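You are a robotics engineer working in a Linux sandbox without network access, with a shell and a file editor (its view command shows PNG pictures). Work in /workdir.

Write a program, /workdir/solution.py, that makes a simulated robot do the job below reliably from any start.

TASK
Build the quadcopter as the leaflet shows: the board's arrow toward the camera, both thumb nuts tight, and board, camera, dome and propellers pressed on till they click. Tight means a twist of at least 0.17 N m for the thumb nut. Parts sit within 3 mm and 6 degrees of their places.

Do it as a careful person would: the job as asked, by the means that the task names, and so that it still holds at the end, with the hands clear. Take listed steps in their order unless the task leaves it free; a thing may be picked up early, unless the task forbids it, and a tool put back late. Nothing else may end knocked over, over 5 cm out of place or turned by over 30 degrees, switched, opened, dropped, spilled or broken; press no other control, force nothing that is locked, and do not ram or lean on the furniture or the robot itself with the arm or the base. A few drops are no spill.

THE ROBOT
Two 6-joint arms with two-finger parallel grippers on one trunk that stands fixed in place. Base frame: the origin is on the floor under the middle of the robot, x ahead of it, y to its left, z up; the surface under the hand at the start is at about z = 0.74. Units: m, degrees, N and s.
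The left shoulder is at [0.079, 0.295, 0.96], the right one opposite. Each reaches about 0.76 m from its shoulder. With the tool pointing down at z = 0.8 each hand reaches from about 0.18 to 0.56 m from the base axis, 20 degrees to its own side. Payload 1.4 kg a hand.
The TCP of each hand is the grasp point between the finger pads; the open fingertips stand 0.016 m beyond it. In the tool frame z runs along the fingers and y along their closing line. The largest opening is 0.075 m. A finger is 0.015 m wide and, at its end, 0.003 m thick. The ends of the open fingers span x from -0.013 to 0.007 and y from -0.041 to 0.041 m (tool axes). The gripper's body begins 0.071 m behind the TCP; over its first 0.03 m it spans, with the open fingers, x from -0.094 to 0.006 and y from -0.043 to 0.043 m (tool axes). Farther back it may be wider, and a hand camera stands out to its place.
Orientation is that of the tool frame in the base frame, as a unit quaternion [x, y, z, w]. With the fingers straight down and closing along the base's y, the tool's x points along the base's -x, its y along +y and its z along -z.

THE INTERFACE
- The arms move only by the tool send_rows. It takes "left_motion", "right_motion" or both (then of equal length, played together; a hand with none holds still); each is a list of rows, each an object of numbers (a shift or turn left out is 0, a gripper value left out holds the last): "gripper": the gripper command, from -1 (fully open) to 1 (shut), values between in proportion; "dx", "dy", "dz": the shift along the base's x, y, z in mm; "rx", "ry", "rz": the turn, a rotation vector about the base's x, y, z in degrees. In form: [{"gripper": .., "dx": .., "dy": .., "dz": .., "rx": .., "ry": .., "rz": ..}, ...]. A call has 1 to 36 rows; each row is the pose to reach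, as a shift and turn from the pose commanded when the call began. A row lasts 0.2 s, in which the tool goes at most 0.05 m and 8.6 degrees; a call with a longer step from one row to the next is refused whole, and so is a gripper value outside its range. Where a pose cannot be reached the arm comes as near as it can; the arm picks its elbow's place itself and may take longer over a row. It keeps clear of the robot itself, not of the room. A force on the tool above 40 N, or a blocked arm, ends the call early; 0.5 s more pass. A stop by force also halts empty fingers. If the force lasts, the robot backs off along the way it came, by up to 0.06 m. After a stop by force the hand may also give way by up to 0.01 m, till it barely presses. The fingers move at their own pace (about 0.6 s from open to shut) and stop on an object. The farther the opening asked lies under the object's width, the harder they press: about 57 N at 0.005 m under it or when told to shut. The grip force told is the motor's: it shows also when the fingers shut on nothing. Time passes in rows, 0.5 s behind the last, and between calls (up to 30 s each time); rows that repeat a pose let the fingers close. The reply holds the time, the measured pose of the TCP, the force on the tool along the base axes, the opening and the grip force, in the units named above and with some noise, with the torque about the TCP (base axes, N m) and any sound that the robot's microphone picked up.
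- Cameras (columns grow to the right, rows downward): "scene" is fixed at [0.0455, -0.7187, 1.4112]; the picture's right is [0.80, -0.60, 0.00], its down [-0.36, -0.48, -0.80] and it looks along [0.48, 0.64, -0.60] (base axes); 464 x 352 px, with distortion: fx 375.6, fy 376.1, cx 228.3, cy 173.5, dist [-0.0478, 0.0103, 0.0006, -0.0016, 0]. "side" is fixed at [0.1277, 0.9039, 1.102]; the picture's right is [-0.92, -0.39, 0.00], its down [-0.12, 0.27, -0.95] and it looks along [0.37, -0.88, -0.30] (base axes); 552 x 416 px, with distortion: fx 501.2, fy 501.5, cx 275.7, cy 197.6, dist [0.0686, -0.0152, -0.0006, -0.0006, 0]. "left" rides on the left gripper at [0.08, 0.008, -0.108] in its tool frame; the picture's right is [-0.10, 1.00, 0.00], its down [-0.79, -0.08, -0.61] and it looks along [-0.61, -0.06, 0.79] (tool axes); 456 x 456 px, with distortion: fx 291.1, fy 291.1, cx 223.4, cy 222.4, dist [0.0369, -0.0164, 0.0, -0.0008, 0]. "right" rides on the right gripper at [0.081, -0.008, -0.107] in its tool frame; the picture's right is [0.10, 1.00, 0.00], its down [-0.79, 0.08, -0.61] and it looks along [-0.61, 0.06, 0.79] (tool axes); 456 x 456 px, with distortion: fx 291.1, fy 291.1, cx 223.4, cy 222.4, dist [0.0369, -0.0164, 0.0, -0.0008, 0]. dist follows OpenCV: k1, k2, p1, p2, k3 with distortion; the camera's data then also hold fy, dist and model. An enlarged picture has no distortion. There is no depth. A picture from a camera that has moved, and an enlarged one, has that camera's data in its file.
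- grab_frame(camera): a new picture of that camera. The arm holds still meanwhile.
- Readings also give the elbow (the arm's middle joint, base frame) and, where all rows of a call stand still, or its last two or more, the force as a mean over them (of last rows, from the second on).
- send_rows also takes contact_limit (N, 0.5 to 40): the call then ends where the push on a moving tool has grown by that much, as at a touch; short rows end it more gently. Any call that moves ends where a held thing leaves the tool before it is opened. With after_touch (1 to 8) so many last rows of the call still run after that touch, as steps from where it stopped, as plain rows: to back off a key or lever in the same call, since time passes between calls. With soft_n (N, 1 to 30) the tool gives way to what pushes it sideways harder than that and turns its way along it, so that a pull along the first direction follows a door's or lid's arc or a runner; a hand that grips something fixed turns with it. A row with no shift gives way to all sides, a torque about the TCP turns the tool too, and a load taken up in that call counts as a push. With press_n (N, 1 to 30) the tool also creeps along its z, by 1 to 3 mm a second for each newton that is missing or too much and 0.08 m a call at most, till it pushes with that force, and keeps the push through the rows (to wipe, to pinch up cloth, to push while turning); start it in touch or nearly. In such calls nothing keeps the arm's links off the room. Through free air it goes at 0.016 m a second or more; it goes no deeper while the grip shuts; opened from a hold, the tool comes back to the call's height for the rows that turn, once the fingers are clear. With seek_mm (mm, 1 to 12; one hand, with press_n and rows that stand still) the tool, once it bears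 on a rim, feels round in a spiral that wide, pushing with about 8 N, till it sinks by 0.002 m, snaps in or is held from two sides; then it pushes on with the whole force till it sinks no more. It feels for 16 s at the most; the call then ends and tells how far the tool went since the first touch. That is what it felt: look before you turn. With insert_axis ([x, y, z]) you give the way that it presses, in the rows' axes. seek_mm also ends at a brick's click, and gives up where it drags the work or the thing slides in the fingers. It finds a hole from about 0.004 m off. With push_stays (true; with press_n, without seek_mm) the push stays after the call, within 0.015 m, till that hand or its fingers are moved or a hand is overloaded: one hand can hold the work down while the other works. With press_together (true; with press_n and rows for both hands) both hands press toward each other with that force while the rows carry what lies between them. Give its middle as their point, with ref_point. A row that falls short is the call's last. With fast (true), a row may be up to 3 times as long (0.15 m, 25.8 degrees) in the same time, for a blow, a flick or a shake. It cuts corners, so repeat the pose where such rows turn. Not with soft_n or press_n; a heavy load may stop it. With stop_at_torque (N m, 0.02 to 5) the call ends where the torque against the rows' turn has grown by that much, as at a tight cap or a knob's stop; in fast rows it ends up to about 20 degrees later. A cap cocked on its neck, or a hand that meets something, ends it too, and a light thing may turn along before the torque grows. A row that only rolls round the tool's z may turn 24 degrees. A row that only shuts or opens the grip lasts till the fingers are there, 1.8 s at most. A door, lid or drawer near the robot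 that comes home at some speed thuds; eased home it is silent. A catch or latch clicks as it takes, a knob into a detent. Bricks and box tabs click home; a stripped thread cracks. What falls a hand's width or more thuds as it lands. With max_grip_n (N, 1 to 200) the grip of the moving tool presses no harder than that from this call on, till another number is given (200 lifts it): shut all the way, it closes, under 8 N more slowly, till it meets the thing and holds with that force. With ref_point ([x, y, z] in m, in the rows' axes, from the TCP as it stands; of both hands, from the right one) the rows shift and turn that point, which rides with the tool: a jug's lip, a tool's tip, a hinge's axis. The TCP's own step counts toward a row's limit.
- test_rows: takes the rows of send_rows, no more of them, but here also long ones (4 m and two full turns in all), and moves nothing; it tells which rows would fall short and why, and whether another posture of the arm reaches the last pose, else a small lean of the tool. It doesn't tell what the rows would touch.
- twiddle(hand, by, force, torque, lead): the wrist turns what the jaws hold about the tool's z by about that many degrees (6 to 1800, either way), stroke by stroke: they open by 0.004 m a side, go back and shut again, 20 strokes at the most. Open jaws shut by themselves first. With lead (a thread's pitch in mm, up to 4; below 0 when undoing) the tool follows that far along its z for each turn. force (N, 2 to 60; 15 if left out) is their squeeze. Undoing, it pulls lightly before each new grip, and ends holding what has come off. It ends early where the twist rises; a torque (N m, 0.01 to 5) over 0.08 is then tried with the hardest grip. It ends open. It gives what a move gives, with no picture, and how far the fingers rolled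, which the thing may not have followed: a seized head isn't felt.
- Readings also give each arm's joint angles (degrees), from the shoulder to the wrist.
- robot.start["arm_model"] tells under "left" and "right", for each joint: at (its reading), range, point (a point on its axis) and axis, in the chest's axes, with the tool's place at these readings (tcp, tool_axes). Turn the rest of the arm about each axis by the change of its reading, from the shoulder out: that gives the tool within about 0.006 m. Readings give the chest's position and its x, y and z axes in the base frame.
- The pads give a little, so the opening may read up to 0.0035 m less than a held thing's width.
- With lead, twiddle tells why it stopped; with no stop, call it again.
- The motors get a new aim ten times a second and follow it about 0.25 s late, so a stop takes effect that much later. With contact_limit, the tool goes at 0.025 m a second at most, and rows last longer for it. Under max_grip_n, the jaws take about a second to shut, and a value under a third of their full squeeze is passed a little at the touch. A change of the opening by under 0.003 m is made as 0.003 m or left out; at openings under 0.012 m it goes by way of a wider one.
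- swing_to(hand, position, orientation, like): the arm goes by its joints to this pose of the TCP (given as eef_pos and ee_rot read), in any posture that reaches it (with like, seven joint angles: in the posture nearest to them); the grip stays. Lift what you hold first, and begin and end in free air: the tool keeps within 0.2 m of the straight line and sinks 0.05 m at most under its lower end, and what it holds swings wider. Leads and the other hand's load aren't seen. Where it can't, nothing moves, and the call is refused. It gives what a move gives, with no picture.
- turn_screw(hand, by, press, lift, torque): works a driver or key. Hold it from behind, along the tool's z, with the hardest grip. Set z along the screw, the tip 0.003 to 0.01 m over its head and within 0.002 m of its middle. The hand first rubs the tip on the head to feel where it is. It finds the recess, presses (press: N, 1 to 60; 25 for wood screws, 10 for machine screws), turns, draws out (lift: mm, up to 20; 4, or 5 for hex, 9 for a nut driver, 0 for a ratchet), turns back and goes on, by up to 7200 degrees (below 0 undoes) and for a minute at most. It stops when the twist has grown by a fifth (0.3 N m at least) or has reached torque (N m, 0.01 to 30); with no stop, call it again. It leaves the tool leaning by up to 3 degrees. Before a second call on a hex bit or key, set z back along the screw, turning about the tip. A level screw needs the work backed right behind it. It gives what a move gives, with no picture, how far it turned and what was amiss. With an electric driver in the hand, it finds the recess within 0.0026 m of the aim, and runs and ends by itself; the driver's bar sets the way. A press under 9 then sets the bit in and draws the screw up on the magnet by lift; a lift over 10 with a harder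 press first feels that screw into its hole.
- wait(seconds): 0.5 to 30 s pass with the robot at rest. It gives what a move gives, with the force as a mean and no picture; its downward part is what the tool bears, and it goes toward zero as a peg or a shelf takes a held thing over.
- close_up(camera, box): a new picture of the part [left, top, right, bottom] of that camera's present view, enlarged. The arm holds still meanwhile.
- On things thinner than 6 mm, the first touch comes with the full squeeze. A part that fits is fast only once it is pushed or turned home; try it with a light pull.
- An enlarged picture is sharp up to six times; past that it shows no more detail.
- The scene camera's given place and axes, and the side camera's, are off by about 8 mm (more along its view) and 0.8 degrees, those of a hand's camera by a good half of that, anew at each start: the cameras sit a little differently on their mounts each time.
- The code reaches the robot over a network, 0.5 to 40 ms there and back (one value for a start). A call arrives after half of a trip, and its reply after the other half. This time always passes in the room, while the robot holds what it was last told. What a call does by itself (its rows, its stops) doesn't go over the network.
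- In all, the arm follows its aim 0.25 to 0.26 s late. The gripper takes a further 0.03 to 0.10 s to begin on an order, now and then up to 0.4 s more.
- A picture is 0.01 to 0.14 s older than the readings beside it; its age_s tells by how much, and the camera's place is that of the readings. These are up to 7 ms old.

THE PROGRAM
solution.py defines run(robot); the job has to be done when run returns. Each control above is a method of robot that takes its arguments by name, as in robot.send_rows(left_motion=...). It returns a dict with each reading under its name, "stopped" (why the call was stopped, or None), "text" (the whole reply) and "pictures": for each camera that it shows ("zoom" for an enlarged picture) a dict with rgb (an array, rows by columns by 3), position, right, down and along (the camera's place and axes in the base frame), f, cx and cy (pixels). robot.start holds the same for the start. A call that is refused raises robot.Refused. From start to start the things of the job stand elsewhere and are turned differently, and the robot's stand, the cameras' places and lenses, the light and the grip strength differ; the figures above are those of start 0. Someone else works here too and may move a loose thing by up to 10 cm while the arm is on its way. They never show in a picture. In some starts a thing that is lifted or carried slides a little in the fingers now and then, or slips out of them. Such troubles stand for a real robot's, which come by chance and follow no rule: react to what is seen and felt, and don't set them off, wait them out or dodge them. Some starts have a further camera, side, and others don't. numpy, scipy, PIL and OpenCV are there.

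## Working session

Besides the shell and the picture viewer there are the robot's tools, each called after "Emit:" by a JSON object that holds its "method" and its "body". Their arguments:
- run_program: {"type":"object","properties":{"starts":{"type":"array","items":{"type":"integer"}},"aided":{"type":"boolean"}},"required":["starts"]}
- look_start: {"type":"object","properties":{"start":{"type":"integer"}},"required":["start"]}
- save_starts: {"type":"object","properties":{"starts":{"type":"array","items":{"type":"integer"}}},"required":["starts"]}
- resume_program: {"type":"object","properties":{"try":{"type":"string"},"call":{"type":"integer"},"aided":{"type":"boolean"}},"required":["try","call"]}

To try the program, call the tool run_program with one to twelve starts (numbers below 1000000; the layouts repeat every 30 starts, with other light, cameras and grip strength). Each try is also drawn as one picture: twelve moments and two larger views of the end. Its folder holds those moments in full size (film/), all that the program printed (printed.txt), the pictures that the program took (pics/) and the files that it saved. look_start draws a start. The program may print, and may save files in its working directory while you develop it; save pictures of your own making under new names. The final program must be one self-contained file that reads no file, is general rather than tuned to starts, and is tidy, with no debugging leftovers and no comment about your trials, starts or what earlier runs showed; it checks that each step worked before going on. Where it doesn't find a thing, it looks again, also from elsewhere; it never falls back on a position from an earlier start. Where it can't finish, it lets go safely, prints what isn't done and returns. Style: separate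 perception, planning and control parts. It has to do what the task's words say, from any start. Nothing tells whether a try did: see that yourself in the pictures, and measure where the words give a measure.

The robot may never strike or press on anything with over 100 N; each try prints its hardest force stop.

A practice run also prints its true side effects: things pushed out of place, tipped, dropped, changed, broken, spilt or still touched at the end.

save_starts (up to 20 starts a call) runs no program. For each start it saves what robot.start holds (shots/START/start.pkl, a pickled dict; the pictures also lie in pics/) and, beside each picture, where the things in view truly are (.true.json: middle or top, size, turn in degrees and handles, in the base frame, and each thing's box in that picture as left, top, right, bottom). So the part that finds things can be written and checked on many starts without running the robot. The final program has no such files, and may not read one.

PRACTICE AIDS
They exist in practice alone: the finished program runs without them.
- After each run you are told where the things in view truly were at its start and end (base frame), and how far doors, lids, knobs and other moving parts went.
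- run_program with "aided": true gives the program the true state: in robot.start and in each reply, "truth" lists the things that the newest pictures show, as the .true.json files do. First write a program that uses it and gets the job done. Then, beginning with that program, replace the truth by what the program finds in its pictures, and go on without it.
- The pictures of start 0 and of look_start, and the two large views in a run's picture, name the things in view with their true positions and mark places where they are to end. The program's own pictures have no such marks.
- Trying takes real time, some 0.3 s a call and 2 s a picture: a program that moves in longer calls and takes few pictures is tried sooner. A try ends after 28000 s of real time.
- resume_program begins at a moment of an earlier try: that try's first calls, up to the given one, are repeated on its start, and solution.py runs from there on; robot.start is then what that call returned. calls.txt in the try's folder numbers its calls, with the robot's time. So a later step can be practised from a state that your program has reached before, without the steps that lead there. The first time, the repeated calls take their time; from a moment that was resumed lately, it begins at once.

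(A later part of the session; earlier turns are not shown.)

Emit:
{"method": "run_program", "body": {"starts": [240,241,242,243,244,245,246,248,249,250,251,252]}}

```text
start 240: the program ran to its end; ended at 1362 s after 1334 calls; force stops 0; side effects: none; picture: runs/069_start240/film.png
truly, at the start (base frame, m): quadcopter hub middle [0.515, 0.034, 0.773], turned 179.0 degrees; motor arm middle [0.477, -0.193, 0.765], turned -165.0 degrees; rotor guard middle [0.454, -0.354, 0.754], turned 132.0 degrees; motor arm middle [0.459, 0.146, 0.765], turned -178.0 degrees; rotor guard middle [0.621, 0.267, 0.754], turned 89.0 degrees; motor arm middle [0.481, 0.264, 0.765], turned 92.0 degrees; rotor guard middle [0.596, 0.393, 0.754], turned -78.0 degrees; motor arm middle [0.634, -0.167, 0.765], turned -113.0 degrees; rotor guard middle [0.678, -0.345, 0.754], turned -71.0 degrees; top plate middle [0.49, -0.1, 0.748], turned 0.0 degrees; flight battery middle [0.295, 0.305, 0.755], turned 24.0 degrees; kit propeller middle [0.295, -0.302, 0.748], turned -96.0 degrees; kit propeller middle [0.364, 0.382, 0.748], turned 175.0 degrees; kit propeller middle [0.442, 0.426, 0.748], turned 1.0 degrees; kit propeller middle [0.374, 0.022, 0.748], turned 3.0 degrees; control board middle [0.372, 0.31, 0.745], turned 150.0 degrees
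truly, at the end (base frame, m): quadcopter hub middle [0.361, -0.005, 0.773], turned -93.0 degrees; motor arm middle [0.298, -0.061, 0.766], turned -138.0 degrees; rotor guard middle [0.447, -0.102, 0.778], turned -49.0 degrees; motor arm middle [0.305, 0.059, 0.766], turned 130.0 degrees; rotor guard middle [0.458, 0.081, 0.778], turned 41.0 degrees; motor arm middle [0.425, 0.052, 0.766], turned 42.0 degrees; rotor guard middle [0.277, 0.093, 0.778], turned 130.0 degrees; motor arm middle [0.417, -0.069, 0.766], turned -49.0 degrees; rotor guard middle [0.264, -0.091, 0.778], turned -138.0 degrees; top plate middle [0.36, -0.004, 0.772], turned -93.0 degrees; flight battery middle [0.36, -0.004, 0.783], turned 87.0 degrees; kit propeller middle [0.273, -0.083, 0.791], turned -139.0 degrees; kit propeller middle [0.284, 0.084, 0.791], turned 131.0 degrees; kit propeller middle [0.449, 0.073, 0.791], turned 40.0 degrees; kit propeller middle [0.439, -0.093, 0.791], turned 132.0 degrees; control board middle [0.361, -0.005, 0.756], turned -94.0 degrees
Setback: the left hand was stopped.
Setback: the right hand was stopped.
Setback: the left hand was stopped.
Setback: the yellow guard is not held as it should be.
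Setback: the right hand was stopped.
Setback: the blue prop does not lie as planned.
Setback: something is in the way of the right hand.

start 241: the program ran to its end; ended at 1475 s after 1456 calls; force stops 0; side effects: none; picture: runs/069_start241/film.png
truly, at the start (base frame, m): quadcopter hub middle [0.455, -0.007, 0.773], turned -76.0 degrees; motor arm middle [0.413, -0.27, 0.765], turned -89.0 degrees; rotor guard middle [0.568, -0.235, 0.754], turned -81.0 degrees; motor arm middle [0.277, 0.347, 0.765], turned -48.0 degrees; rotor guard middle [0.522, 0.197, 0.754], turned 154.0 degrees; motor arm middle [0.399, 0.174, 0.765], turned 110.0 degrees; rotor guard middle [0.576, 0.336, 0.754], turned 97.0 degrees; motor arm middle [0.343, -0.421, 0.765], turned 6.0 degrees; rotor guard middle [0.597, -0.371, 0.754], turned -84.0 degrees; top plate middle [0.44, -0.15, 0.748], turned 0.0 degrees; flight battery middle [0.605, -0.102, 0.755], turned -87.0 degrees; kit propeller middle [0.312, -0.329, 0.748], turned -23.0 degrees; kit propeller middle [0.399, 0.308, 0.748], turned 9.0 degrees; kit propeller middle [0.416, 0.381, 0.748], turned 6.0 degrees; kit propeller middle [0.311, -0.216, 0.748], turned 124.0 degrees; control board middle [0.314, 0.063, 0.745], turned 84.0 degrees
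truly, at the end (base frame, m): quadcopter hub middle [0.407, -0.002, 0.773], turned -96.0 degrees; motor arm middle [0.341, -0.056, 0.766], turned -140.0 degrees; rotor guard middle [0.489, -0.102, 0.778], turned -50.0 degrees; motor arm middle [0.353, 0.063, 0.766], turned 129.0 degrees; rotor guard middle [0.325, 0.098, 0.778], turned 129.0 degrees; motor arm middle [0.472, 0.052, 0.766], turned 39.0 degrees; rotor guard middle [0.507, 0.08, 0.778], turned 39.0 degrees; motor arm middle [0.461, -0.068, 0.766], turned -51.0 degrees; rotor guard middle [0.307, -0.085, 0.778], turned -140.0 degrees; top plate middle [0.407, -0.003, 0.772], turned 84.0 degrees; flight battery middle [0.604, -0.079, 0.758], turned -59.0 degrees; kit propeller middle [0.316, -0.077, 0.791], turned 39.0 degrees; kit propeller middle [0.332, 0.089, 0.791], turned -50.0 degrees; kit propeller middle [0.498, 0.072, 0.791], turned -141.0 degrees; kit propeller middle [0.482, -0.093, 0.791], turned -50.0 degrees; control board middle [0.407, -0.002, 0.756], turned -95.0 degrees
Setback: the black plate is not where it was.
Setback: the left hand was stopped on its way.
Setback: the left hand was stopped.
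Setback: the left hand was stopped.
Setback: the right hand was stopped.
Setback: the white dome is not where it was.
Setback: the white dome is not where it was.
Setback: the white dome is not where it was.
Setback: the white dome is not where it was.
Setback: the white dome is not where it was.
Setback: the white dome is not where it was.
Setback: the white dome is not where it was.
Setback: the white dome is not where it was.
Setback: the white dome is not where it was.
Setback: the white dome is not where it was.
Setback: the white dome is not where it was.
Setback: the white dome is not where it was.
Setback: the white dome is not where it was.
Not done: the teal battery.
Not done: the white dome.

start 242: the program ran to its end; ended at 1574 s after 1591 calls; force stops 0; side effects: none; picture: runs/069_start242/film.png
truly, at the start (base frame, m): quadcopter hub middle [0.361, 0.173, 0.773], turned -72.0 degrees; motor arm middle [0.359, -0.213, 0.765], turned 0.0 degrees; rotor guard middle [0.585, -0.192, 0.754], turned -90.0 degrees; motor arm middle [0.357, 0.314, 0.765], turned 17.0 degrees; rotor guard middle [0.605, 0.209, 0.754], turned 61.0 degrees; motor arm middle [0.52, 0.059, 0.765], turned 134.0 degrees; rotor guard middle [0.596, 0.359, 0.754], turned 101.0 degrees; motor arm middle [0.323, -0.337, 0.765], turned -21.0 degrees; rotor guard middle [0.718, -0.258, 0.754], turned -157.0 degrees; top plate middle [0.499, -0.079, 0.748], turned -21.0 degrees; flight battery middle [0.642, -0.072, 0.755], turned -178.0 degrees; kit propeller middle [0.459, -0.339, 0.748], turned 20.0 degrees; kit propeller middle [0.414, 0.38, 0.748], turned 4.0 degrees; kit propeller middle [0.439, 0.431, 0.748], turned 0.0 degrees; kit propeller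 middle [0.55, -0.318, 0.748], turned 82.0 degrees; control board middle [0.304, 0.427, 0.745], turned -86.0 degrees
truly, at the end (base frame, m): quadcopter hub middle [0.364, 0.038, 0.773], turned -90.0 degrees; motor arm middle [0.305, -0.022, 0.766], turned -135.0 degrees; rotor guard middle [0.456, -0.053, 0.778], turned -45.0 degrees; motor arm middle [0.305, 0.099, 0.766], turned 134.0 degrees; rotor guard middle [0.457, 0.129, 0.778], turned 44.0 degrees; motor arm middle [0.424, -0.022, 0.766], turned -45.0 degrees; rotor guard middle [0.273, -0.054, 0.778], turned -135.0 degrees; motor arm middle [0.425, 0.098, 0.766], turned 44.0 degrees; rotor guard middle [0.274, 0.131, 0.778], turned 134.0 degrees; top plate middle [0.364, 0.038, 0.772], turned -90.0 degrees; flight battery middle [0.578, -0.089, 0.755], turned 161.0 degrees; kit propeller middle [0.282, -0.045, 0.791], turned 45.0 degrees; kit propeller middle [0.282, 0.123, 0.791], turned -46.0 degrees; kit propeller middle [0.428, 0.2, 0.748], turned 12.0 degrees; kit propeller middle [0.447, -0.045, 0.791], turned -44.0 degrees; control board middle [0.364, 0.038, 0.756], turned -90.0 degrees
Setback: the right hand was stopped on its way.
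Setback: the left hand was stopped on its way.
Setback: the right hand was stopped.
Setback: the left hand was stopped.
Setback: the left hand was stopped.
Setback: the left hand was stopped.
Setback: the left hand was stopped on its way.
Setback: no way is found to go on with the orange prop.
Setback: no way is found to go on with the orange prop.
Setback: no way is found to go on with the orange prop.
Setback: no way is found to go on with the orange prop.
Setback: no way is found to go on with the orange prop.
Setback: no way is found to go on with the orange prop.
Setback: no way is found to go on with the orange prop.
Setback: no way is found to go on with the orange prop.
Not done: the orange prop.
Not done: the teal battery.
Not done: the white dome.

start 243: the program ran to its end; ended at 1561 s after 1555 calls; force stops 0; side effects: none; picture: runs/069_start243/film.png
truly, at the start (base frame, m): quadcopter hub middle [0.482, 0.038, 0.773], turned -95.0 degrees; motor arm middle [0.373, -0.203, 0.765], turned 152.0 degrees; rotor guard middle [0.66, -0.21, 0.754], turned -93.0 degrees; motor arm middle [0.401, 0.292, 0.765], turned 92.0 degrees; rotor guard middle [0.579, 0.253, 0.754], turned 64.0 degrees; motor arm middle [0.47, 0.287, 0.765], turned 90.0 degrees; rotor guard middle [0.617, 0.398, 0.754], turned 84.0 degrees; motor arm middle [0.476, -0.225, 0.765], turned -78.0 degrees; rotor guard middle [0.62, -0.355, 0.754], turned 42.0 degrees; top plate middle [0.49, -0.1, 0.748], turned 0.0 degrees; flight battery middle [0.444, 0.192, 0.755], turned -78.0 degrees; kit propeller middle [0.341, -0.346, 0.748], turned -38.0 degrees; kit propeller middle [0.446, 0.414, 0.748], turned 17.0 degrees; kit propeller middle [0.336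, 0.266, 0.748], turned 83.0 degrees; kit propeller middle [0.474, -0.367, 0.748], turned 8.0 degrees; control board middle [0.364, 0.012, 0.745], turned 148.0 degrees
truly, at the end (base frame, m): quadcopter hub middle [0.373, -0.005, 0.773], turned -94.0 degrees; motor arm middle [0.308, -0.06, 0.766], turned -139.0 degrees; rotor guard middle [0.458, -0.101, 0.778], turned -48.0 degrees; motor arm middle [0.317, 0.06, 0.766], turned 131.0 degrees; rotor guard middle [0.472, 0.079, 0.778], turned 40.0 degrees; motor arm middle [0.437, 0.05, 0.766], turned 40.0 degrees; rotor guard middle [0.289, 0.094, 0.778], turned 130.0 degrees; motor arm middle [0.428, -0.068, 0.766], turned -48.0 degrees; rotor guard middle [0.275, -0.09, 0.778], turned -139.0 degrees; top plate middle [0.373, -0.005, 0.772], turned 85.0 degrees; flight battery middle [0.373, -0.004, 0.783], turned -95.0 degrees; kit propeller middle [0.284, -0.082, 0.791], turned -140.0 degrees; kit propeller middle [0.296, 0.084, 0.791], turned -48.0 degrees; kit propeller middle [0.462, 0.071, 0.791], turned 39.0 degrees; kit propeller middle [0.45, -0.093, 0.791], turned -47.0 degrees; control board middle [0.373, -0.005, 0.756], turned -94.0 degrees
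Setback: the right hand was stopped on its way.
Setback: the left hand was stopped on its way.
Setback: something lies under the white dome.
Setback: the left hand was stopped.
Setback: the white dome does not lie as planned.
Setback: the white dome is not where it was.
Setback: something is in the way of the left hand.
Setback: the white dome is not where it was.
Setback: the white dome does not lie as planned.
Setback: the white dome does not lie as planned.
Setback: the white dome does not lie as planned.
Not done: the white dome.

start 244: the program ran to its end; ended at 1411 s after 1409 calls; force stops 0; side effects: none; picture: runs/069_start244/film.png
truly, at the start (base frame, m): quadcopter hub middle [0.484, 0.092, 0.773], turned -91.0 degrees; motor arm middle [0.356, -0.156, 0.765], turned -66.0 degrees; rotor guard middle [0.626, -0.115, 0.754], turned -83.0 degrees; motor arm middle [0.366, 0.393, 0.765], turned 95.0 degrees; rotor guard middle [0.616, 0.289, 0.754], turned 7.0 degrees; motor arm middle [0.485, 0.35, 0.765], turned 91.0 degrees; rotor guard middle [0.589, 0.429, 0.754], turned 87.0 degrees; motor arm middle [0.461, -0.166, 0.765], turned -89.0 degrees; rotor guard middle [0.683, -0.257, 0.754], turned -97.0 degrees; top plate middle [0.49, -0.05, 0.748], turned 0.0 degrees; flight battery middle [0.498, 0.224, 0.755], turned 27.0 degrees; kit propeller middle [0.333, -0.282, 0.748], turned 122.0 degrees; kit propeller middle [0.365, 0.258, 0.748], turned -89.0 degrees; kit propeller middle [0.465, 0.474, 0.748], turned -6.0 degrees; kit propeller middle [0.529, -0.234, 0.748], turned 116.0 degrees; control board middle [0.424, 0.252, 0.745], turned -78.0 degrees
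truly, at the end (base frame, m): quadcopter hub middle [0.374, 0.001, 0.773], turned -93.0 degrees; motor arm middle [0.311, -0.056, 0.766], turned -138.0 degrees; rotor guard middle [0.287, 0.097, 0.778], turned 132.0 degrees; motor arm middle [0.317, 0.064, 0.766], turned 132.0 degrees; rotor guard middle [0.278, -0.086, 0.778], turned -138.0 degrees; motor arm middle [0.437, 0.058, 0.766], turned 42.0 degrees; rotor guard middle [0.47, 0.088, 0.778], turned 42.0 degrees; motor arm middle [0.431, -0.062, 0.766], turned -48.0 degrees; rotor guard middle [0.461, -0.095, 0.778], turned -48.0 degrees; top plate middle [0.375, 0.001, 0.772], turned -93.0 degrees; flight battery middle [0.374, 0.0, 0.783], turned 87.0 degrees; kit propeller middle [0.287, -0.078, 0.791], turned 41.0 degrees; kit propeller middle [0.295, 0.088, 0.791], turned -47.0 degrees; kit propeller middle [0.461, 0.08, 0.791], turned 41.0 degrees; kit propeller middle [0.453, -0.087, 0.791], turned -47.0 degrees; control board middle [0.374, 0.001, 0.756], turned -93.0 degrees
Setback: the left hand was stopped on its way.
Setback: the left hand was stopped on its way.

start 245: the program ran to its end; ended at 1278 s after 1225 calls; force stops 0; side effects: none; picture: runs/069_start245/film.png
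truly, at the start (base frame, m): quadcopter hub middle [0.45, -0.015, 0.773], turned -90.0 degrees; motor arm middle [0.314, -0.292, 0.765], turned -125.0 degrees; rotor guard middle [0.539, -0.169, 0.754], turned -147.0 degrees; motor arm middle [0.293, 0.314, 0.765], turned -8.0 degrees; rotor guard middle [0.59, 0.215, 0.754], turned 85.0 degrees; motor arm middle [0.375, 0.138, 0.765], turned -61.0 degrees; rotor guard middle [0.546, 0.347, 0.754], turned 77.0 degrees; motor arm middle [0.418, -0.284, 0.765], turned -97.0 degrees; rotor guard middle [0.576, -0.386, 0.754], turned -92.0 degrees; top plate middle [0.295, 0.001, 0.748], turned 9.0 degrees; flight battery middle [0.577, 0.084, 0.755], turned -49.0 degrees; kit propeller middle [0.534, -0.288, 0.748], turned 10.0 degrees; kit propeller middle [0.423, 0.352, 0.748], turned -73.0 degrees; kit propeller middle [0.302, 0.378, 0.748], turned -169.0 degrees; kit propeller middle [0.308, -0.163, 0.748], turned 179.0 degrees; control board middle [0.255, 0.216, 0.745], turned 9.0 degrees
truly, at the end (base frame, m): quadcopter hub middle [0.352, 0.021, 0.773], turned -90.0 degrees; motor arm middle [0.293, -0.039, 0.766], turned -135.0 degrees; rotor guard middle [0.261, -0.07, 0.778], turned -135.0 degrees; motor arm middle [0.293, 0.082, 0.766], turned 134.0 degrees; rotor guard middle [0.262, 0.114, 0.778], turned 134.0 degrees; motor arm middle [0.413, 0.081, 0.766], turned 44.0 degrees; rotor guard middle [0.445, 0.113, 0.778], turned 44.0 degrees; motor arm middle [0.413, -0.039, 0.766], turned -45.0 degrees; rotor guard middle [0.444, -0.07, 0.778], turned -45.0 degrees; top plate middle [0.353, 0.022, 0.772], turned -90.0 degrees; flight battery middle [0.353, 0.022, 0.783], turned -90.0 degrees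; kit propeller middle [0.27, -0.062, 0.791], turned 44.0 degrees; kit propeller middle [0.27, 0.105, 0.791], turned -45.0 degrees; kit propeller middle [0.436, 0.104, 0.791], turned -137.0 degrees; kit propeller middle [0.436, -0.062, 0.791], turned 136.0 degrees; control board middle [0.352, 0.021, 0.756], turned -90.0 degrees
Setback: the left hand was stopped on its way.

start 246: the program ran to its end; ended at 1440 s after 1401 calls; force stops 0; side effects: none; picture: runs/069_start246/film.png
truly, at the start (base frame, m): quadcopter hub middle [0.477, -0.106, 0.773], turned -90.0 degrees; motor arm middle [0.32, -0.229, 0.765], turned -109.0 degrees; rotor guard middle [0.629, -0.321, 0.754], turned 166.0 degrees; motor arm middle [0.32, 0.235, 0.765], turned 3.0 degrees; rotor guard middle [0.632, 0.088, 0.754], turned 96.0 degrees; motor arm middle [0.429, 0.139, 0.765], turned 93.0 degrees; rotor guard middle [0.651, 0.242, 0.754], turned -4.0 degrees; motor arm middle [0.485, -0.363, 0.765], turned -89.0 degrees; rotor guard middle [0.733, -0.5, 0.754], turned 149.0 degrees; top plate middle [0.479, -0.238, 0.748], turned -2.0 degrees; flight battery middle [0.468, 0.023, 0.755], turned -110.0 degrees; kit propeller middle [0.359, -0.459, 0.748], turned 14.0 degrees; kit propeller middle [0.34, 0.093, 0.748], turned 136.0 degrees; kit propeller middle [0.488, 0.266, 0.748], turned 16.0 degrees; kit propeller middle [0.326, -0.346, 0.748], turned -30.0 degrees; control board middle [0.662, -0.114, 0.745], turned 158.0 degrees
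truly, at the end (base frame, m): quadcopter hub middle [0.371, 0.001, 0.773], turned -86.0 degrees; motor arm middle [0.315, -0.062, 0.766], turned -131.0 degrees; rotor guard middle [0.286, -0.096, 0.778], turned -132.0 degrees; motor arm middle [0.308, 0.058, 0.766], turned 138.0 degrees; rotor guard middle [0.457, 0.098, 0.778], turned 48.0 degrees; motor arm middle [0.428, 0.065, 0.766], turned 48.0 degrees; rotor guard middle [0.469, -0.084, 0.778], turned -41.0 degrees; motor arm middle [0.435, -0.055, 0.766], turned -41.0 degrees; rotor guard middle [0.275, 0.088, 0.778], turned 137.0 degrees; top plate middle [0.37, 0.002, 0.772], turned -86.0 degrees; flight battery middle [0.37, 0.003, 0.783], turned -86.0 degrees; kit propeller middle [0.294, -0.087, 0.791], turned 48.0 degrees; kit propeller middle [0.283, 0.08, 0.791], turned 138.0 degrees; kit propeller middle [0.45, 0.09, 0.791], turned 48.0 degrees; kit propeller middle [0.46, -0.076, 0.791], turned -40.0 degrees; control board middle [0.371, 0.001, 0.756], turned -86.0 degrees
Setback: the right hand was stopped.
Setback: the left hand was stopped on its way.
Setback: the purple nut is not where it was.
Setback: the purple nut is not where it was.
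Setback: the right hand was stopped on its way.

start 248: the program ran to its end; ended at 1442 s after 1330 calls; force stops 0; side effects: qd arm1 on the floor; picture: runs/069_start248/film.png
truly, at the start (base frame, m): quadcopter hub middle [0.49, 0.254, 0.773], turned -99.0 degrees; motor arm middle [0.293, 0.083, 0.765], turned 84.0 degrees; rotor guard middle [0.585, 0.008, 0.754], turned -90.0 degrees; motor arm middle [0.336, 0.21, 0.765], turned -173.0 degrees; rotor guard middle [0.555, 0.47, 0.754], turned 96.0 degrees; motor arm middle [0.416, 0.542, 0.765], turned -102.0 degrees; rotor guard middle [0.57, 0.591, 0.754], turned 85.0 degrees; motor arm middle [0.443, -0.041, 0.765], turned 76.0 degrees; rotor guard middle [0.604, -0.121, 0.754], turned 5.0 degrees; top plate middle [0.457, 0.098, 0.748], turned 2.0 degrees; flight battery middle [0.612, 0.202, 0.755], turned -2.0 degrees; kit propeller middle [0.327, -0.101, 0.748], turned 177.0 degrees; kit propeller middle [0.338, 0.411, 0.748], turned -24.0 degrees; kit propeller middle [0.388, 0.634, 0.748], turned -6.0 degrees; kit propeller middle [0.484, -0.147, 0.748], turned 27.0 degrees; control board middle [0.424, 0.399, 0.745], turned -6.0 degrees
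truly, at the end (base frame, m): quadcopter hub middle [0.396, 0.02, 0.773], turned -89.0 degrees; motor arm middle [0.335, 0.079, 0.766], turned 136.0 degrees; rotor guard middle [0.585, 0.008, 0.754], turned -90.0 degrees; motor arm middle [0.563, -0.151, 0.016], turned -157.0 degrees; rotor guard middle [0.555, 0.47, 0.754], turned 96.0 degrees; motor arm middle [0.456, 0.082, 0.766], turned 45.0 degrees; rotor guard middle [0.57, 0.591, 0.754], turned 85.0 degrees; motor arm middle [0.328, 0.525, 0.765], turned -119.0 degrees; rotor guard middle [0.604, -0.121, 0.754], turned 5.0 degrees; top plate middle [0.455, 0.301, 0.748], turned 91.0 degrees; flight battery middle [0.571, 0.214, 0.755], turned -20.0 degrees; kit propeller middle [0.474, 0.5, 0.748], turned -120.0 degrees; kit propeller middle [0.338, 0.411, 0.748], turned -24.0 degrees; kit propeller middle [0.388, 0.634, 0.748], turned -6.0 degrees; kit propeller middle [0.4, -0.159, 0.748], turned 1.0 degrees; control board middle [0.396, 0.02, 0.756], turned -90.0 degrees
Setback: the blue prop is not where it was.
Setback: the left hand was stopped.
Setback: the left hand was stopped on its way.
Setback: the red arm is not to be found.
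Setback: the red arm is not to be found.
Setback: the red arm is not to be found.
Setback: the red arm is not to be found.
Setback: the red arm is not to be found.
Setback: the red arm is not to be found.
Setback: the red arm is not to be found.
Setback: the red arm is not to be found.
Setback: the red arm is not to be found.
Setback: the red arm is not to be found.
Setback: the red arm is not to be found.
Setback: the red arm is not to be found.
Setback: the red arm is not to be found.
Setback: the red arm is not to be found.
Setback: the red arm is not to be found.
Not done: the white arm.
Not done: the red arm.
Not done: the black plate.
Not done: the purple nut.
Not done: the purple nut.
Not done: the yellow guard.
Not done: the yellow guard.
Not done: the yellow guard.
Not done: the yellow guard.
Not done: the blue prop.
Not done: the orange prop.
Not done: the blue prop.
Not done: the orange prop.
Not done: the teal battery.
Not done: the white dome.

start 249: the program ran to its end; ended at 2250 s after 2080 calls; force stops 0; side effects: qd prop0 on the floor; picture: runs/069_start249/film.png
truly, at the start (base frame, m): quadcopter hub middle [0.497, 0.059, 0.773], turned -106.0 degrees; motor arm middle [0.33, -0.231, 0.765], turned 43.0 degrees; rotor guard middle [0.668, -0.179, 0.754], turned -71.0 degrees; motor arm middle [0.407, 0.241, 0.765], turned 82.0 degrees; rotor guard middle [0.599, 0.27, 0.754], turned 76.0 degrees; motor arm middle [0.484, 0.22, 0.765], turned 93.0 degrees; rotor guard middle [0.578, 0.392, 0.754], turned 90.0 degrees; motor arm middle [0.48, -0.25, 0.765], turned -100.0 degrees; rotor guard middle [0.72, -0.324, 0.754], turned 166.0 degrees; top plate middle [0.511, -0.093, 0.748], turned -6.0 degrees; flight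 battery middle [0.34, 0.098, 0.755], turned -56.0 degrees; kit propeller middle [0.379, -0.365, 0.748], turned 178.0 degrees; kit propeller middle [0.302, 0.265, 0.748], turned 172.0 degrees; kit propeller middle [0.339, 0.429, 0.748], turned 1.0 degrees; kit propeller middle [0.418, -0.278, 0.748], turned 92.0 degrees; control board middle [0.299, 0.347, 0.745], turned 104.0 degrees
truly, at the end (base frame, m): quadcopter hub middle [0.367, 0.019, 0.773], turned -95.0 degrees; motor arm middle [0.302, -0.036, 0.766], turned -139.0 degrees; rotor guard middle [0.452, -0.079, 0.778], turned -49.0 degrees; motor arm middle [0.313, 0.085, 0.766], turned 130.0 degrees; rotor guard middle [0.285, 0.119, 0.778], turned 129.0 degrees; motor arm middle [0.432, 0.073, 0.766], turned 40.0 degrees; rotor guard middle [0.467, 0.102, 0.778], turned 39.0 degrees; motor arm middle [0.422, -0.045, 0.766], turned -49.0 degrees; rotor guard middle [0.268, -0.065, 0.778], turned -139.0 degrees; top plate middle [0.368, 0.02, 0.772], turned -95.0 degrees; flight battery middle [0.391, 0.221, 0.755], turned 145.0 degrees; kit propeller middle [0.55, -0.986, 0.008], turned 48.0 degrees; kit propeller middle [0.292, 0.11, 0.791], turned -50.0 degrees; kit propeller middle [0.457, 0.094, 0.791], turned 39.0 degrees; kit propeller middle [0.443, -0.07, 0.791], turned -48.0 degrees; control board middle [0.367, 0.019, 0.756], turned -95.0 degrees
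Setback: the left hand was stopped on its way.
Setback: the right hand was stopped on its way.
Setback: the yellow guard is not held as it should be.
Setback: the right hand was stopped on its way.
Setback: the left hand was stopped.
Setback: the blue prop does not lie as planned.
Setback: the blue prop does not lie as planned.
Setback: the right hand was stopped.
Setback: the orange prop is not to be found.
Setback: the orange prop is not to be found.
Setback: the orange prop is not to be found.
Setback: the orange prop is not to be found.
Setback: the orange prop is not to be found.
Setback: the orange prop is not to be found.
Setback: the orange prop is not to be found.
Setback: the orange prop is not to be found.
Setback: the orange prop is not to be found.
Setback: the orange prop does not lie as planned.
Setback: no way is found to go on with the orange prop.
Setback: the orange prop is not to be found.
Setback: the orange prop is not to be found.
Setback: the orange prop is not to be found.
Not done: the orange prop.
Not done: the teal battery.
Not done: the white dome.

start 250: the program ran to its end; ended at 2044 s after 2106 calls; force stops 0; side effects: none; picture: runs/069_start250/film.png
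truly, at the start (base frame, m): quadcopter hub middle [0.45, -0.015, 0.773], turned -90.0 degrees; motor arm middle [0.388, -0.265, 0.765], turned -90.0 degrees; rotor guard middle [0.513, -0.261, 0.754], turned -94.0 degrees; motor arm middle [0.286, 0.252, 0.765], turned -28.0 degrees; rotor guard middle [0.576, 0.17, 0.754], turned 110.0 degrees; motor arm middle [0.425, 0.237, 0.765], turned 90.0 degrees; rotor guard middle [0.572, 0.343, 0.754], turned -92.0 degrees; motor arm middle [0.414, -0.388, 0.765], turned 1.0 degrees; rotor guard middle [0.572, -0.381, 0.754], turned -87.0 degrees; top plate middle [0.455, -0.15, 0.748], turned 1.0 degrees; flight battery middle [0.614, 0.028, 0.755], turned -80.0 degrees; kit propeller middle [0.594, -0.118, 0.748], turned 74.0 degrees; kit propeller middle [0.27, 0.023, 0.748], turned -177.0 degrees; kit propeller middle [0.393, 0.33, 0.748], turned 10.0 degrees; kit propeller middle [0.272, -0.275, 0.748], turned -118.0 degrees; control board middle [0.284, -0.183, 0.745], turned 144.0 degrees
truly, at the end (base frame, m): quadcopter hub middle [0.348, 0.004, 0.773], turned -94.0 degrees; motor arm middle [0.284, -0.052, 0.766], turned -139.0 degrees; rotor guard middle [0.251, -0.081, 0.778], turned -139.0 degrees; motor arm middle [0.294, 0.069, 0.766], turned 129.0 degrees; rotor guard middle [0.265, 0.105, 0.78], turned 125.0 degrees; motor arm middle [0.413, 0.059, 0.766], turned 40.0 degrees; rotor guard middle [0.447, 0.088, 0.778], turned 40.0 degrees; motor arm middle [0.404, -0.061, 0.766], turned -49.0 degrees; rotor guard middle [0.434, -0.094, 0.778], turned -49.0 degrees; top plate middle [0.348, 0.004, 0.772], turned 86.0 degrees; flight battery middle [0.348, 0.005, 0.783], turned -94.0 degrees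; kit propeller middle [0.26, -0.073, 0.791], turned 40.0 degrees; kit propeller middle [0.273, 0.094, 0.791], turned 131.0 degrees; kit propeller middle [0.438, 0.08, 0.791], turned 39.0 degrees; kit propeller middle [0.426, -0.085, 0.791], turned 132.0 degrees; control board middle [0.348, 0.004, 0.756], turned -94.0 degrees
Setback: the left hand was stopped on its way.
Setback: the right hand was stopped on its way.
Setback: there is no room for the purple nut.
Setback: the right hand was stopped on its way.
Setback: the left hand was stopped on its way.
Setback: the left hand was stopped on its way.
Setback: the blue prop does not go in.
Setback: the blue prop does not go in.
Setback: the orange prop does not lie as planned.

start 251: the program ran to its end; ended at 1463 s after 1436 calls; force stops 0; side effects: none; picture: runs/069_start251/film.png
truly, at the start (base frame, m): quadcopter hub middle [0.467, -0.115, 0.773], turned -90.0 degrees; motor arm middle [0.269, -0.342, 0.765], turned -40.0 degrees; rotor guard middle [0.543, -0.354, 0.754], turned -87.0 degrees; motor arm middle [0.39, 0.107, 0.765], turned -179.0 degrees; rotor guard middle [0.577, 0.102, 0.754], turned -156.0 degrees; motor arm middle [0.266, 0.141, 0.765], turned 55.0 degrees; rotor guard middle [0.573, 0.24, 0.754], turned 97.0 degrees; motor arm middle [0.429, -0.377, 0.765], turned -77.0 degrees; rotor guard middle [0.553, -0.475, 0.754], turned -94.0 degrees; top plate middle [0.44, -0.25, 0.748], turned 0.0 degrees; flight battery middle [0.272, -0.215, 0.755], turned 159.0 degrees; kit propeller middle [0.311, -0.437, 0.748], turned -14.0 degrees; kit propeller middle [0.361, 0.002, 0.748], turned 166.0 degrees; kit propeller middle [0.472, 0.077, 0.748], turned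 -90.0 degrees; kit propeller middle [0.411, -0.503, 0.748], turned 7.0 degrees; control board middle [0.385, 0.226, 0.745], turned 156.0 degrees
truly, at the end (base frame, m): quadcopter hub middle [0.35, 0.018, 0.773], turned -92.0 degrees; motor arm middle [0.288, -0.04, 0.766], turned -137.0 degrees; rotor guard middle [0.438, -0.077, 0.778], turned -47.0 degrees; motor arm middle [0.293, 0.08, 0.766], turned 133.0 degrees; rotor guard middle [0.255, -0.07, 0.778], turned -137.0 degrees; motor arm middle [0.413, 0.076, 0.766], turned 43.0 degrees; rotor guard middle [0.446, 0.105, 0.778], turned 41.0 degrees; motor arm middle [0.408, -0.044, 0.766], turned -47.0 degrees; rotor guard middle [0.262, 0.112, 0.778], turned 134.0 degrees; top plate middle [0.351, 0.018, 0.772], turned -92.0 degrees; flight battery middle [0.351, 0.018, 0.783], turned 88.0 degrees; kit propeller middle [0.264, -0.062, 0.791], turned 42.0 degrees; kit propeller middle [0.27, 0.104, 0.791], turned 134.0 degrees; kit propeller middle [0.437, 0.098, 0.791], turned -139.0 degrees; kit propeller middle [0.431, -0.069, 0.791], turned -47.0 degrees; control board middle [0.35, 0.018, 0.756], turned -92.0 degrees
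Setback: the yellow guard is not where it was.
Setback: the left hand was stopped.
Setback: there is no room for the orange prop.
Setback: the left hand was stopped.
Setback: the orange prop does not lie as planned.

start 252: the program ran to its end; ended at 1126 s after 984 calls; force stops 0; side effects: none; picture: runs/069_start252/film.png
truly, at the start (base frame, m): quadcopter hub middle [0.5, 0.035, 0.773], turned -90.0 degrees; motor arm middle [0.321, -0.16, 0.765], turned -117.0 degrees; rotor guard middle [0.609, -0.171, 0.754], turned -92.0 degrees; motor arm middle [0.458, 0.304, 0.765], turned -71.0 degrees; rotor guard middle [0.607, 0.203, 0.754], turned 105.0 degrees; motor arm middle [0.353, 0.409, 0.765], turned 9.0 degrees; rotor guard middle [0.579, 0.341, 0.754], turned 105.0 degrees; motor arm middle [0.437, -0.257, 0.765], turned 137.0 degrees; rotor guard middle [0.652, -0.346, 0.754], turned 141.0 degrees; top plate middle [0.465, -0.096, 0.748], turned -1.0 degrees; flight battery middle [0.288, 0.029, 0.755], turned -153.0 degrees; kit propeller middle [0.356, -0.023, 0.748], turned -90.0 degrees; kit propeller middle [0.458, 0.189, 0.748], turned -138.0 degrees; kit propeller middle [0.321, 0.309, 0.748], turned 60.0 degrees; kit propeller middle [0.437, -0.35, 0.748], turned 8.0 degrees; control board middle [0.37, 0.096, 0.745], turned -137.0 degrees
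truly, at the end (base frame, m): quadcopter hub middle [0.371, -0.034, 0.773], turned -90.0 degrees; motor arm middle [0.329, -0.22, 0.765], turned -150.0 degrees; rotor guard middle [0.609, -0.171, 0.754], turned -92.0 degrees; motor arm middle [0.468, 0.382, 0.765], turned -63.0 degrees; rotor guard middle [0.607, 0.203, 0.754], turned 105.0 degrees; motor arm middle [0.353, 0.409, 0.765], turned 9.0 degrees; rotor guard middle [0.579, 0.341, 0.754], turned 105.0 degrees; motor arm middle [0.437, -0.257, 0.765], turned 137.0 degrees; rotor guard middle [0.652, -0.346, 0.754], turned 141.0 degrees; top plate middle [0.476, -0.16, 0.748], turned 1.0 degrees; flight battery middle [0.45, 0.267, 0.755], turned 149.0 degrees; kit propeller middle [0.5, 0.162, 0.748], turned -31.0 degrees; kit propeller middle [0.372, 0.18, 0.748], turned 172.0 degrees; kit propeller middle [0.321, 0.309, 0.748], turned 60.0 degrees; kit propeller middle [0.437, -0.35, 0.748], turned 8.0 degrees; control board middle [0.397, 0.126, 0.758], turned -151.0 degrees
Setback: the black plate is not where it was.
Setback: the left hand was stopped on its way.
Setback: the left hand was stopped on its way.
Setback: the green board is not to be found.
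Setback: the green board is not to be found.
Setback: the green board is not to be found.
Setback: the green board is not to be found.
Setback: the green board is not to be found.
Setback: the green board is not to be found.
Setback: the green board is not to be found.
Setback: the green board is not to be found.
Setback: the green board is not to be found.
Setback: the green board is not to be found.
Not done: the green board.
Not done: the white arm.
Not done: the white arm.
Not done: the red arm.
Not done: the red arm.
Not done: the black plate.
Not done: the purple nut.
Not done: the purple nut.
Not done: the yellow guard.
Not done: the yellow guard.
Not done: the yellow guard.
Not done: the yellow guard.
Not done: the blue prop.
Not done: the orange prop.
Not done: the blue prop.
Not done: the orange prop.
Not done: the teal battery.
Not done: the white dome.
```

```bash
cd /workdir; for s in 240 241 242 243 244 245 246 248 249 250 251 252; do echo "== $s"; grep -E " (DROPPED|askew |RAKED|GIVE)" runs/069_start$s/log.txt | cut -c1-130 | head -14; done
```

```text
== 240
299 276s DROPPED red arm lift [47.3  15.2  85.16]
343 313s DROPPED white arm lift [ 62.   -19.29  86.71]
348 316s askew white arm 0.68 425.00 [ 58.87 -15.96  75.88] 89.89 -1.36
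958 1004s DROPPED yellow guard lift [58.07 40.96 84.72]
1079 1117s DROPPED blue prop lift [ 50.74 -26.08  83.87]
1084 1119s askew blue prop 0.59 135.40 [ 53.87 -24.96  74.93] 95.28 -1.25
== 241
310 326s DROPPED purple nut carry 4/5 [32.97 25.91 85.14]
315 330s askew purple nut 0.82 127.00 [33.39 39.09 76.06] 179.71 -0.50
338 355s askew purple nut 0.83 111.20 [28.49 21.24 75.42] 89.82 1.90
429 433s DROPPED white arm lift [38.2  21.39 86.72]
433 436s askew white arm 0.84 235.80 [46.01 21.09 75.98] 89.71 -0.37
1222 1262s DROPPED blue prop lift [39.13 31.6  84.36]
1376 1413s askew teal battery 0.77 342.00 [61.09 -6.47 75.88] 90.16 0.29
1455 1472s GIVE UP
== 242
220 214s DROPPED black plate carry 13/19 [ 44.43 -25.03  85.31]
224 217s askew black plate 0.75 569.20 [ 45.4  -25.08  75.15] 13.79 -0.70
232 227s askew purple nut 0.39 73.40 [ 45.24 -20.13  76.6 ] 153.78 -1.91
257 257s askew purple nut 0.40 64.40 [ 44.64 -20.94  76.18] 154.97 -2.40
282 285s askew purple nut 0.72 67.80 [ 44.69 -20.29  74.3 ] 13.75 -1.62
336 341s RAKED teal battery loose [64.05 -6.97] 1.86 [57.72 -8.69] -18.71 [56.24 -9.32] -37.44
349 357s DROPPED white arm carry 11/15 [44.82 13.39 86.54]
353 359s askew white arm 0.76 238.40 [48.79  9.15 76.12] 89.75 -0.09
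1138 1169s DROPPED yellow guard lift [ 72.31 -25.14  83.9 ]
1233 1252s DROPPED orange prop lift [43.34 43.47 83.96]
1271 1283s DROPPED orange prop lift [52.53 32.76 84.19]
1300 1305s askew orange prop 0.76 244.60 [38.12 33.17 75.4 ] 179.32 -2.01
1347 1344s askew orange prop 0.76 239.20 [38.11 33.17 75.32] 179.36 -2.86
1370 1364s askew orange prop 0.78 229.80 [35.9  33.85 75.49] 145.26 -0.89
== 243
112 93s DROPPED white dome carry 3/6 [ 31.04 -24.05  84.22]
154 141s DROPPED white dome carry 22/26 [31.03 34.74 84.87]
158 145s askew white dome 0.42 73.60 [30.16 31.28 81.39] 82.01 48.85
159 145s askew white dome 0.88 60.40 [35.21 37.76 75.72] 179.93 1.23
181 167s askew white dome 0.83 63.60 [30.93 36.52 75.74] 179.69 1.29
211 196s askew white dome 0.67 39.60 [34.59 37.59 75.88] 89.70 1.74
263 244s DROPPED black plate lift [48.09 -8.75 84.81]
1461 1466s askew white dome 0.74 47.20 [49.01 31.07 75.81] 89.95 1.05
1510 1514s askew white dome 0.69 40.80 [40.91 31.26 75.85] 89.88 1.46
1554 1556s GIVE UP
== 244
1014 1041s DROPPED yellow guard carry 11/18 [36.37 12.77 85.15]
1308 1318s DROPPED teal battery carry 7/9 [36.47  0.6  85.28]
1314 1326s askew teal battery 0.93 247.00 [37.16  1.25 78.16] 0.36 1.51
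== 245
448 410s DROPPED purple nut carry 8/12 [39.5  31.32 85.84]
454 416s askew purple nut 0.84 106.80 [29.73 35.04 75.52] 90.27 2.85
476 439s askew purple nut 0.86 105.20 [32.51 36.05 75.51] 89.69 2.94
== 246
123 116s DROPPED purple nut lift [31.65 -4.86 85.13]
128 118s askew purple nut 0.81 108.80 [ 27.71 -11.72  75.97] 179.42 -1.47
156 145s askew purple nut 0.81 121.80 [54.76 -4.04 75.39] 89.61 1.71
169 164s DROPPED purple nut carry 13/14 [54.43 15.41 84.82]
173 169s askew purple nut 0.59 140.80 [47.99  8.49 75.66] 91.93 3.65
182 187s askew purple nut 0.56 111.40 [47.78  8.2  75.46] 112.35 -4.69
191 204s askew purple nut 0.47 96.80 [45.51  8.28 79.52] 161.65 16.54
197 213s askew purple nut 0.85 130.20 [48.29  7.99 74.45] 57.82 -1.72
400 418s RAKED yellow guard loose [ 72.18 -51.73] 147.34 [ 68.15 -51.37] 135.04 [ 68.5  -50.28] 150.12
1120 1185s DROPPED yellow guard carry 3/5 [ 50.34 -26.27  84.28]
== 248
366 345s RAKED teal battery loose [60.5  19.86] 177.51 [57.6  20.82] -9.81 [56.75 20.11] -168.58
381 365s RAKED teal battery loose [57.56 20.75] -9.95 [56.51 21.19] 159.81 [56.23 21.47] -21.96
453 421s DROPPED red arm lift [29.52 20.7  86.72]
488 451s DROPPED red arm carry 6/9 [34.18 -2.93 85.64]
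1330 1442s GIVE UP
== 249
91 80s DROPPED teal battery carry 4/8 [39.01 32.5  85.62]
277 258s DROPPED purple nut carry 2/3 [ 40.91 -17.99  85.1 ]
1010 1032s DROPPED yellow guard carry 7/8 [ 50.34 -25.92  83.98]
1181 1186s DROPPED blue prop lift [29.41 27.19 84.38]
1185 1188s askew blue prop 0.73 140.20 [28.16 18.58 74.36] 95.85 -10.89
1188 1191s askew blue prop 0.70 135.80 [28.28 18.79 74.21] 98.66 -10.75
1193 1200s askew blue prop 0.65 186.60 [27.88 18.9  74.79] 95.78 -1.34
1295 1310s DROPPED orange prop lift [ 36.46 -35.94  84.36]
1327 1344s askew orange prop 0.19 95.40 [28.78 -1.08 80.51] 135.10 5.17
1349 1367s askew orange prop 0.33 95.20 [27.92 -4.89 77.93] 74.90 -6.04
1353 1373s askew orange prop 0.30 144.80 [29.15 -6.41 78.09] 30.17 2.58
1385 1409s askew orange prop 0.35 45.40 [28.52 -3.83 77.35] 126.65 -6.68
1389 1414s askew orange prop 0.30 71.60 [28.21  0.19 79.41] 54.06 2.40
1411 1438s askew orange prop 0.28 53.40 [30.18 -2.95 76.76] 81.92 -3.99
== 250
430 380s DROPPED purple nut carry 4/5 [35.37  4.95 85.28]
434 382s askew purple nut 0.84 138.20 [35.39  5.09 77.33] 0.50 -1.66
492 431s DROPPED purple nut carry 4/5 [34.81 -4.97 84.89]
496 433s askew purple nut 0.84 117.20 [ 37.6  -10.49  75.33] 89.82 1.11
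1022 1056s DROPPED yellow guard carry 8/9 [26.11 -7.72 84.18]
1026 1059s askew yellow guard 0.53 862.00 [24.61 -7.98 77.74] 46.54 -0.25
1088 1117s askew yellow guard 0.42 743.00 [24.67 -7.82 76.65] 162.67 -11.27
1093 1126s askew yellow guard 0.80 915.40 [24.51 -7.94 77.72] 45.95 -0.39
1156 1188s DROPPED yellow guard carry 7/10 [25.96  8.99 84.59]
1160 1190s askew yellow guard 0.81 651.20 [30.4   7.67 76.48] 28.21 -0.07
1222 1244s DROPPED blue prop carry 7/9 [26.18  8.6  84.45]
1226 1246s askew blue prop 0.66 198.60 [29.63 12.34 75.34] 32.10 -1.71
== 251
1059 1107s DROPPED orange prop lift [34.84 22.23 84.23]
1064 1109s askew orange prop 0.73 192.00 [39.07 20.8  75.74] 144.23 1.70
1114 1157s askew orange prop 0.75 249.00 [32.45 27.68 75.45] 179.25 -1.56
1152 1193s DROPPED orange prop lift [55.43 22.1  83.83]
1156 1195s askew orange prop 0.74 122.00 [56.14 24.46 74.91] 96.22 -5.51
1182 1218s askew orange prop 0.77 116.80 [33.29 19.76 74.14] 98.93 -9.10
1185 1222s askew orange prop 0.69 123.60 [32.99 19.98 74.94] 98.46 -7.65
1190 1230s askew orange prop 0.66 168.80 [32.97 20.03 74.8 ] 95.35 -1.92
1214 1256s askew orange prop 0.79 87.80 [33.05 21.89 74.38] 99.35 -5.89
== 252
118 124s DROPPED teal battery carry 7/13 [47.1  30.48 85.84]
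124 127s askew teal battery 0.81 269.00 [46.2  18.99 77.03] 179.23 0.02
151 151s askew teal battery 0.76 194.00 [49.33 15.17 77.  ] 178.78 -0.48
177 173s askew teal battery 0.77 196.00 [49.26 14.97 76.98] 178.89 -0.87
200 194s askew teal battery 0.79 232.00 [45.99 21.24 75.74] 90.44 -2.35
337 325s DROPPED green board carry 4/8 [36.49 -2.17 84.98]
343 334s askew green board 0.89 192.80 [39.77  7.19 75.17] 179.27 -0.70
368 362s askew green board 0.85 208.60 [38.08 13.66 75.15] 177.77 -1.15
984 1126s GIVE UP
```

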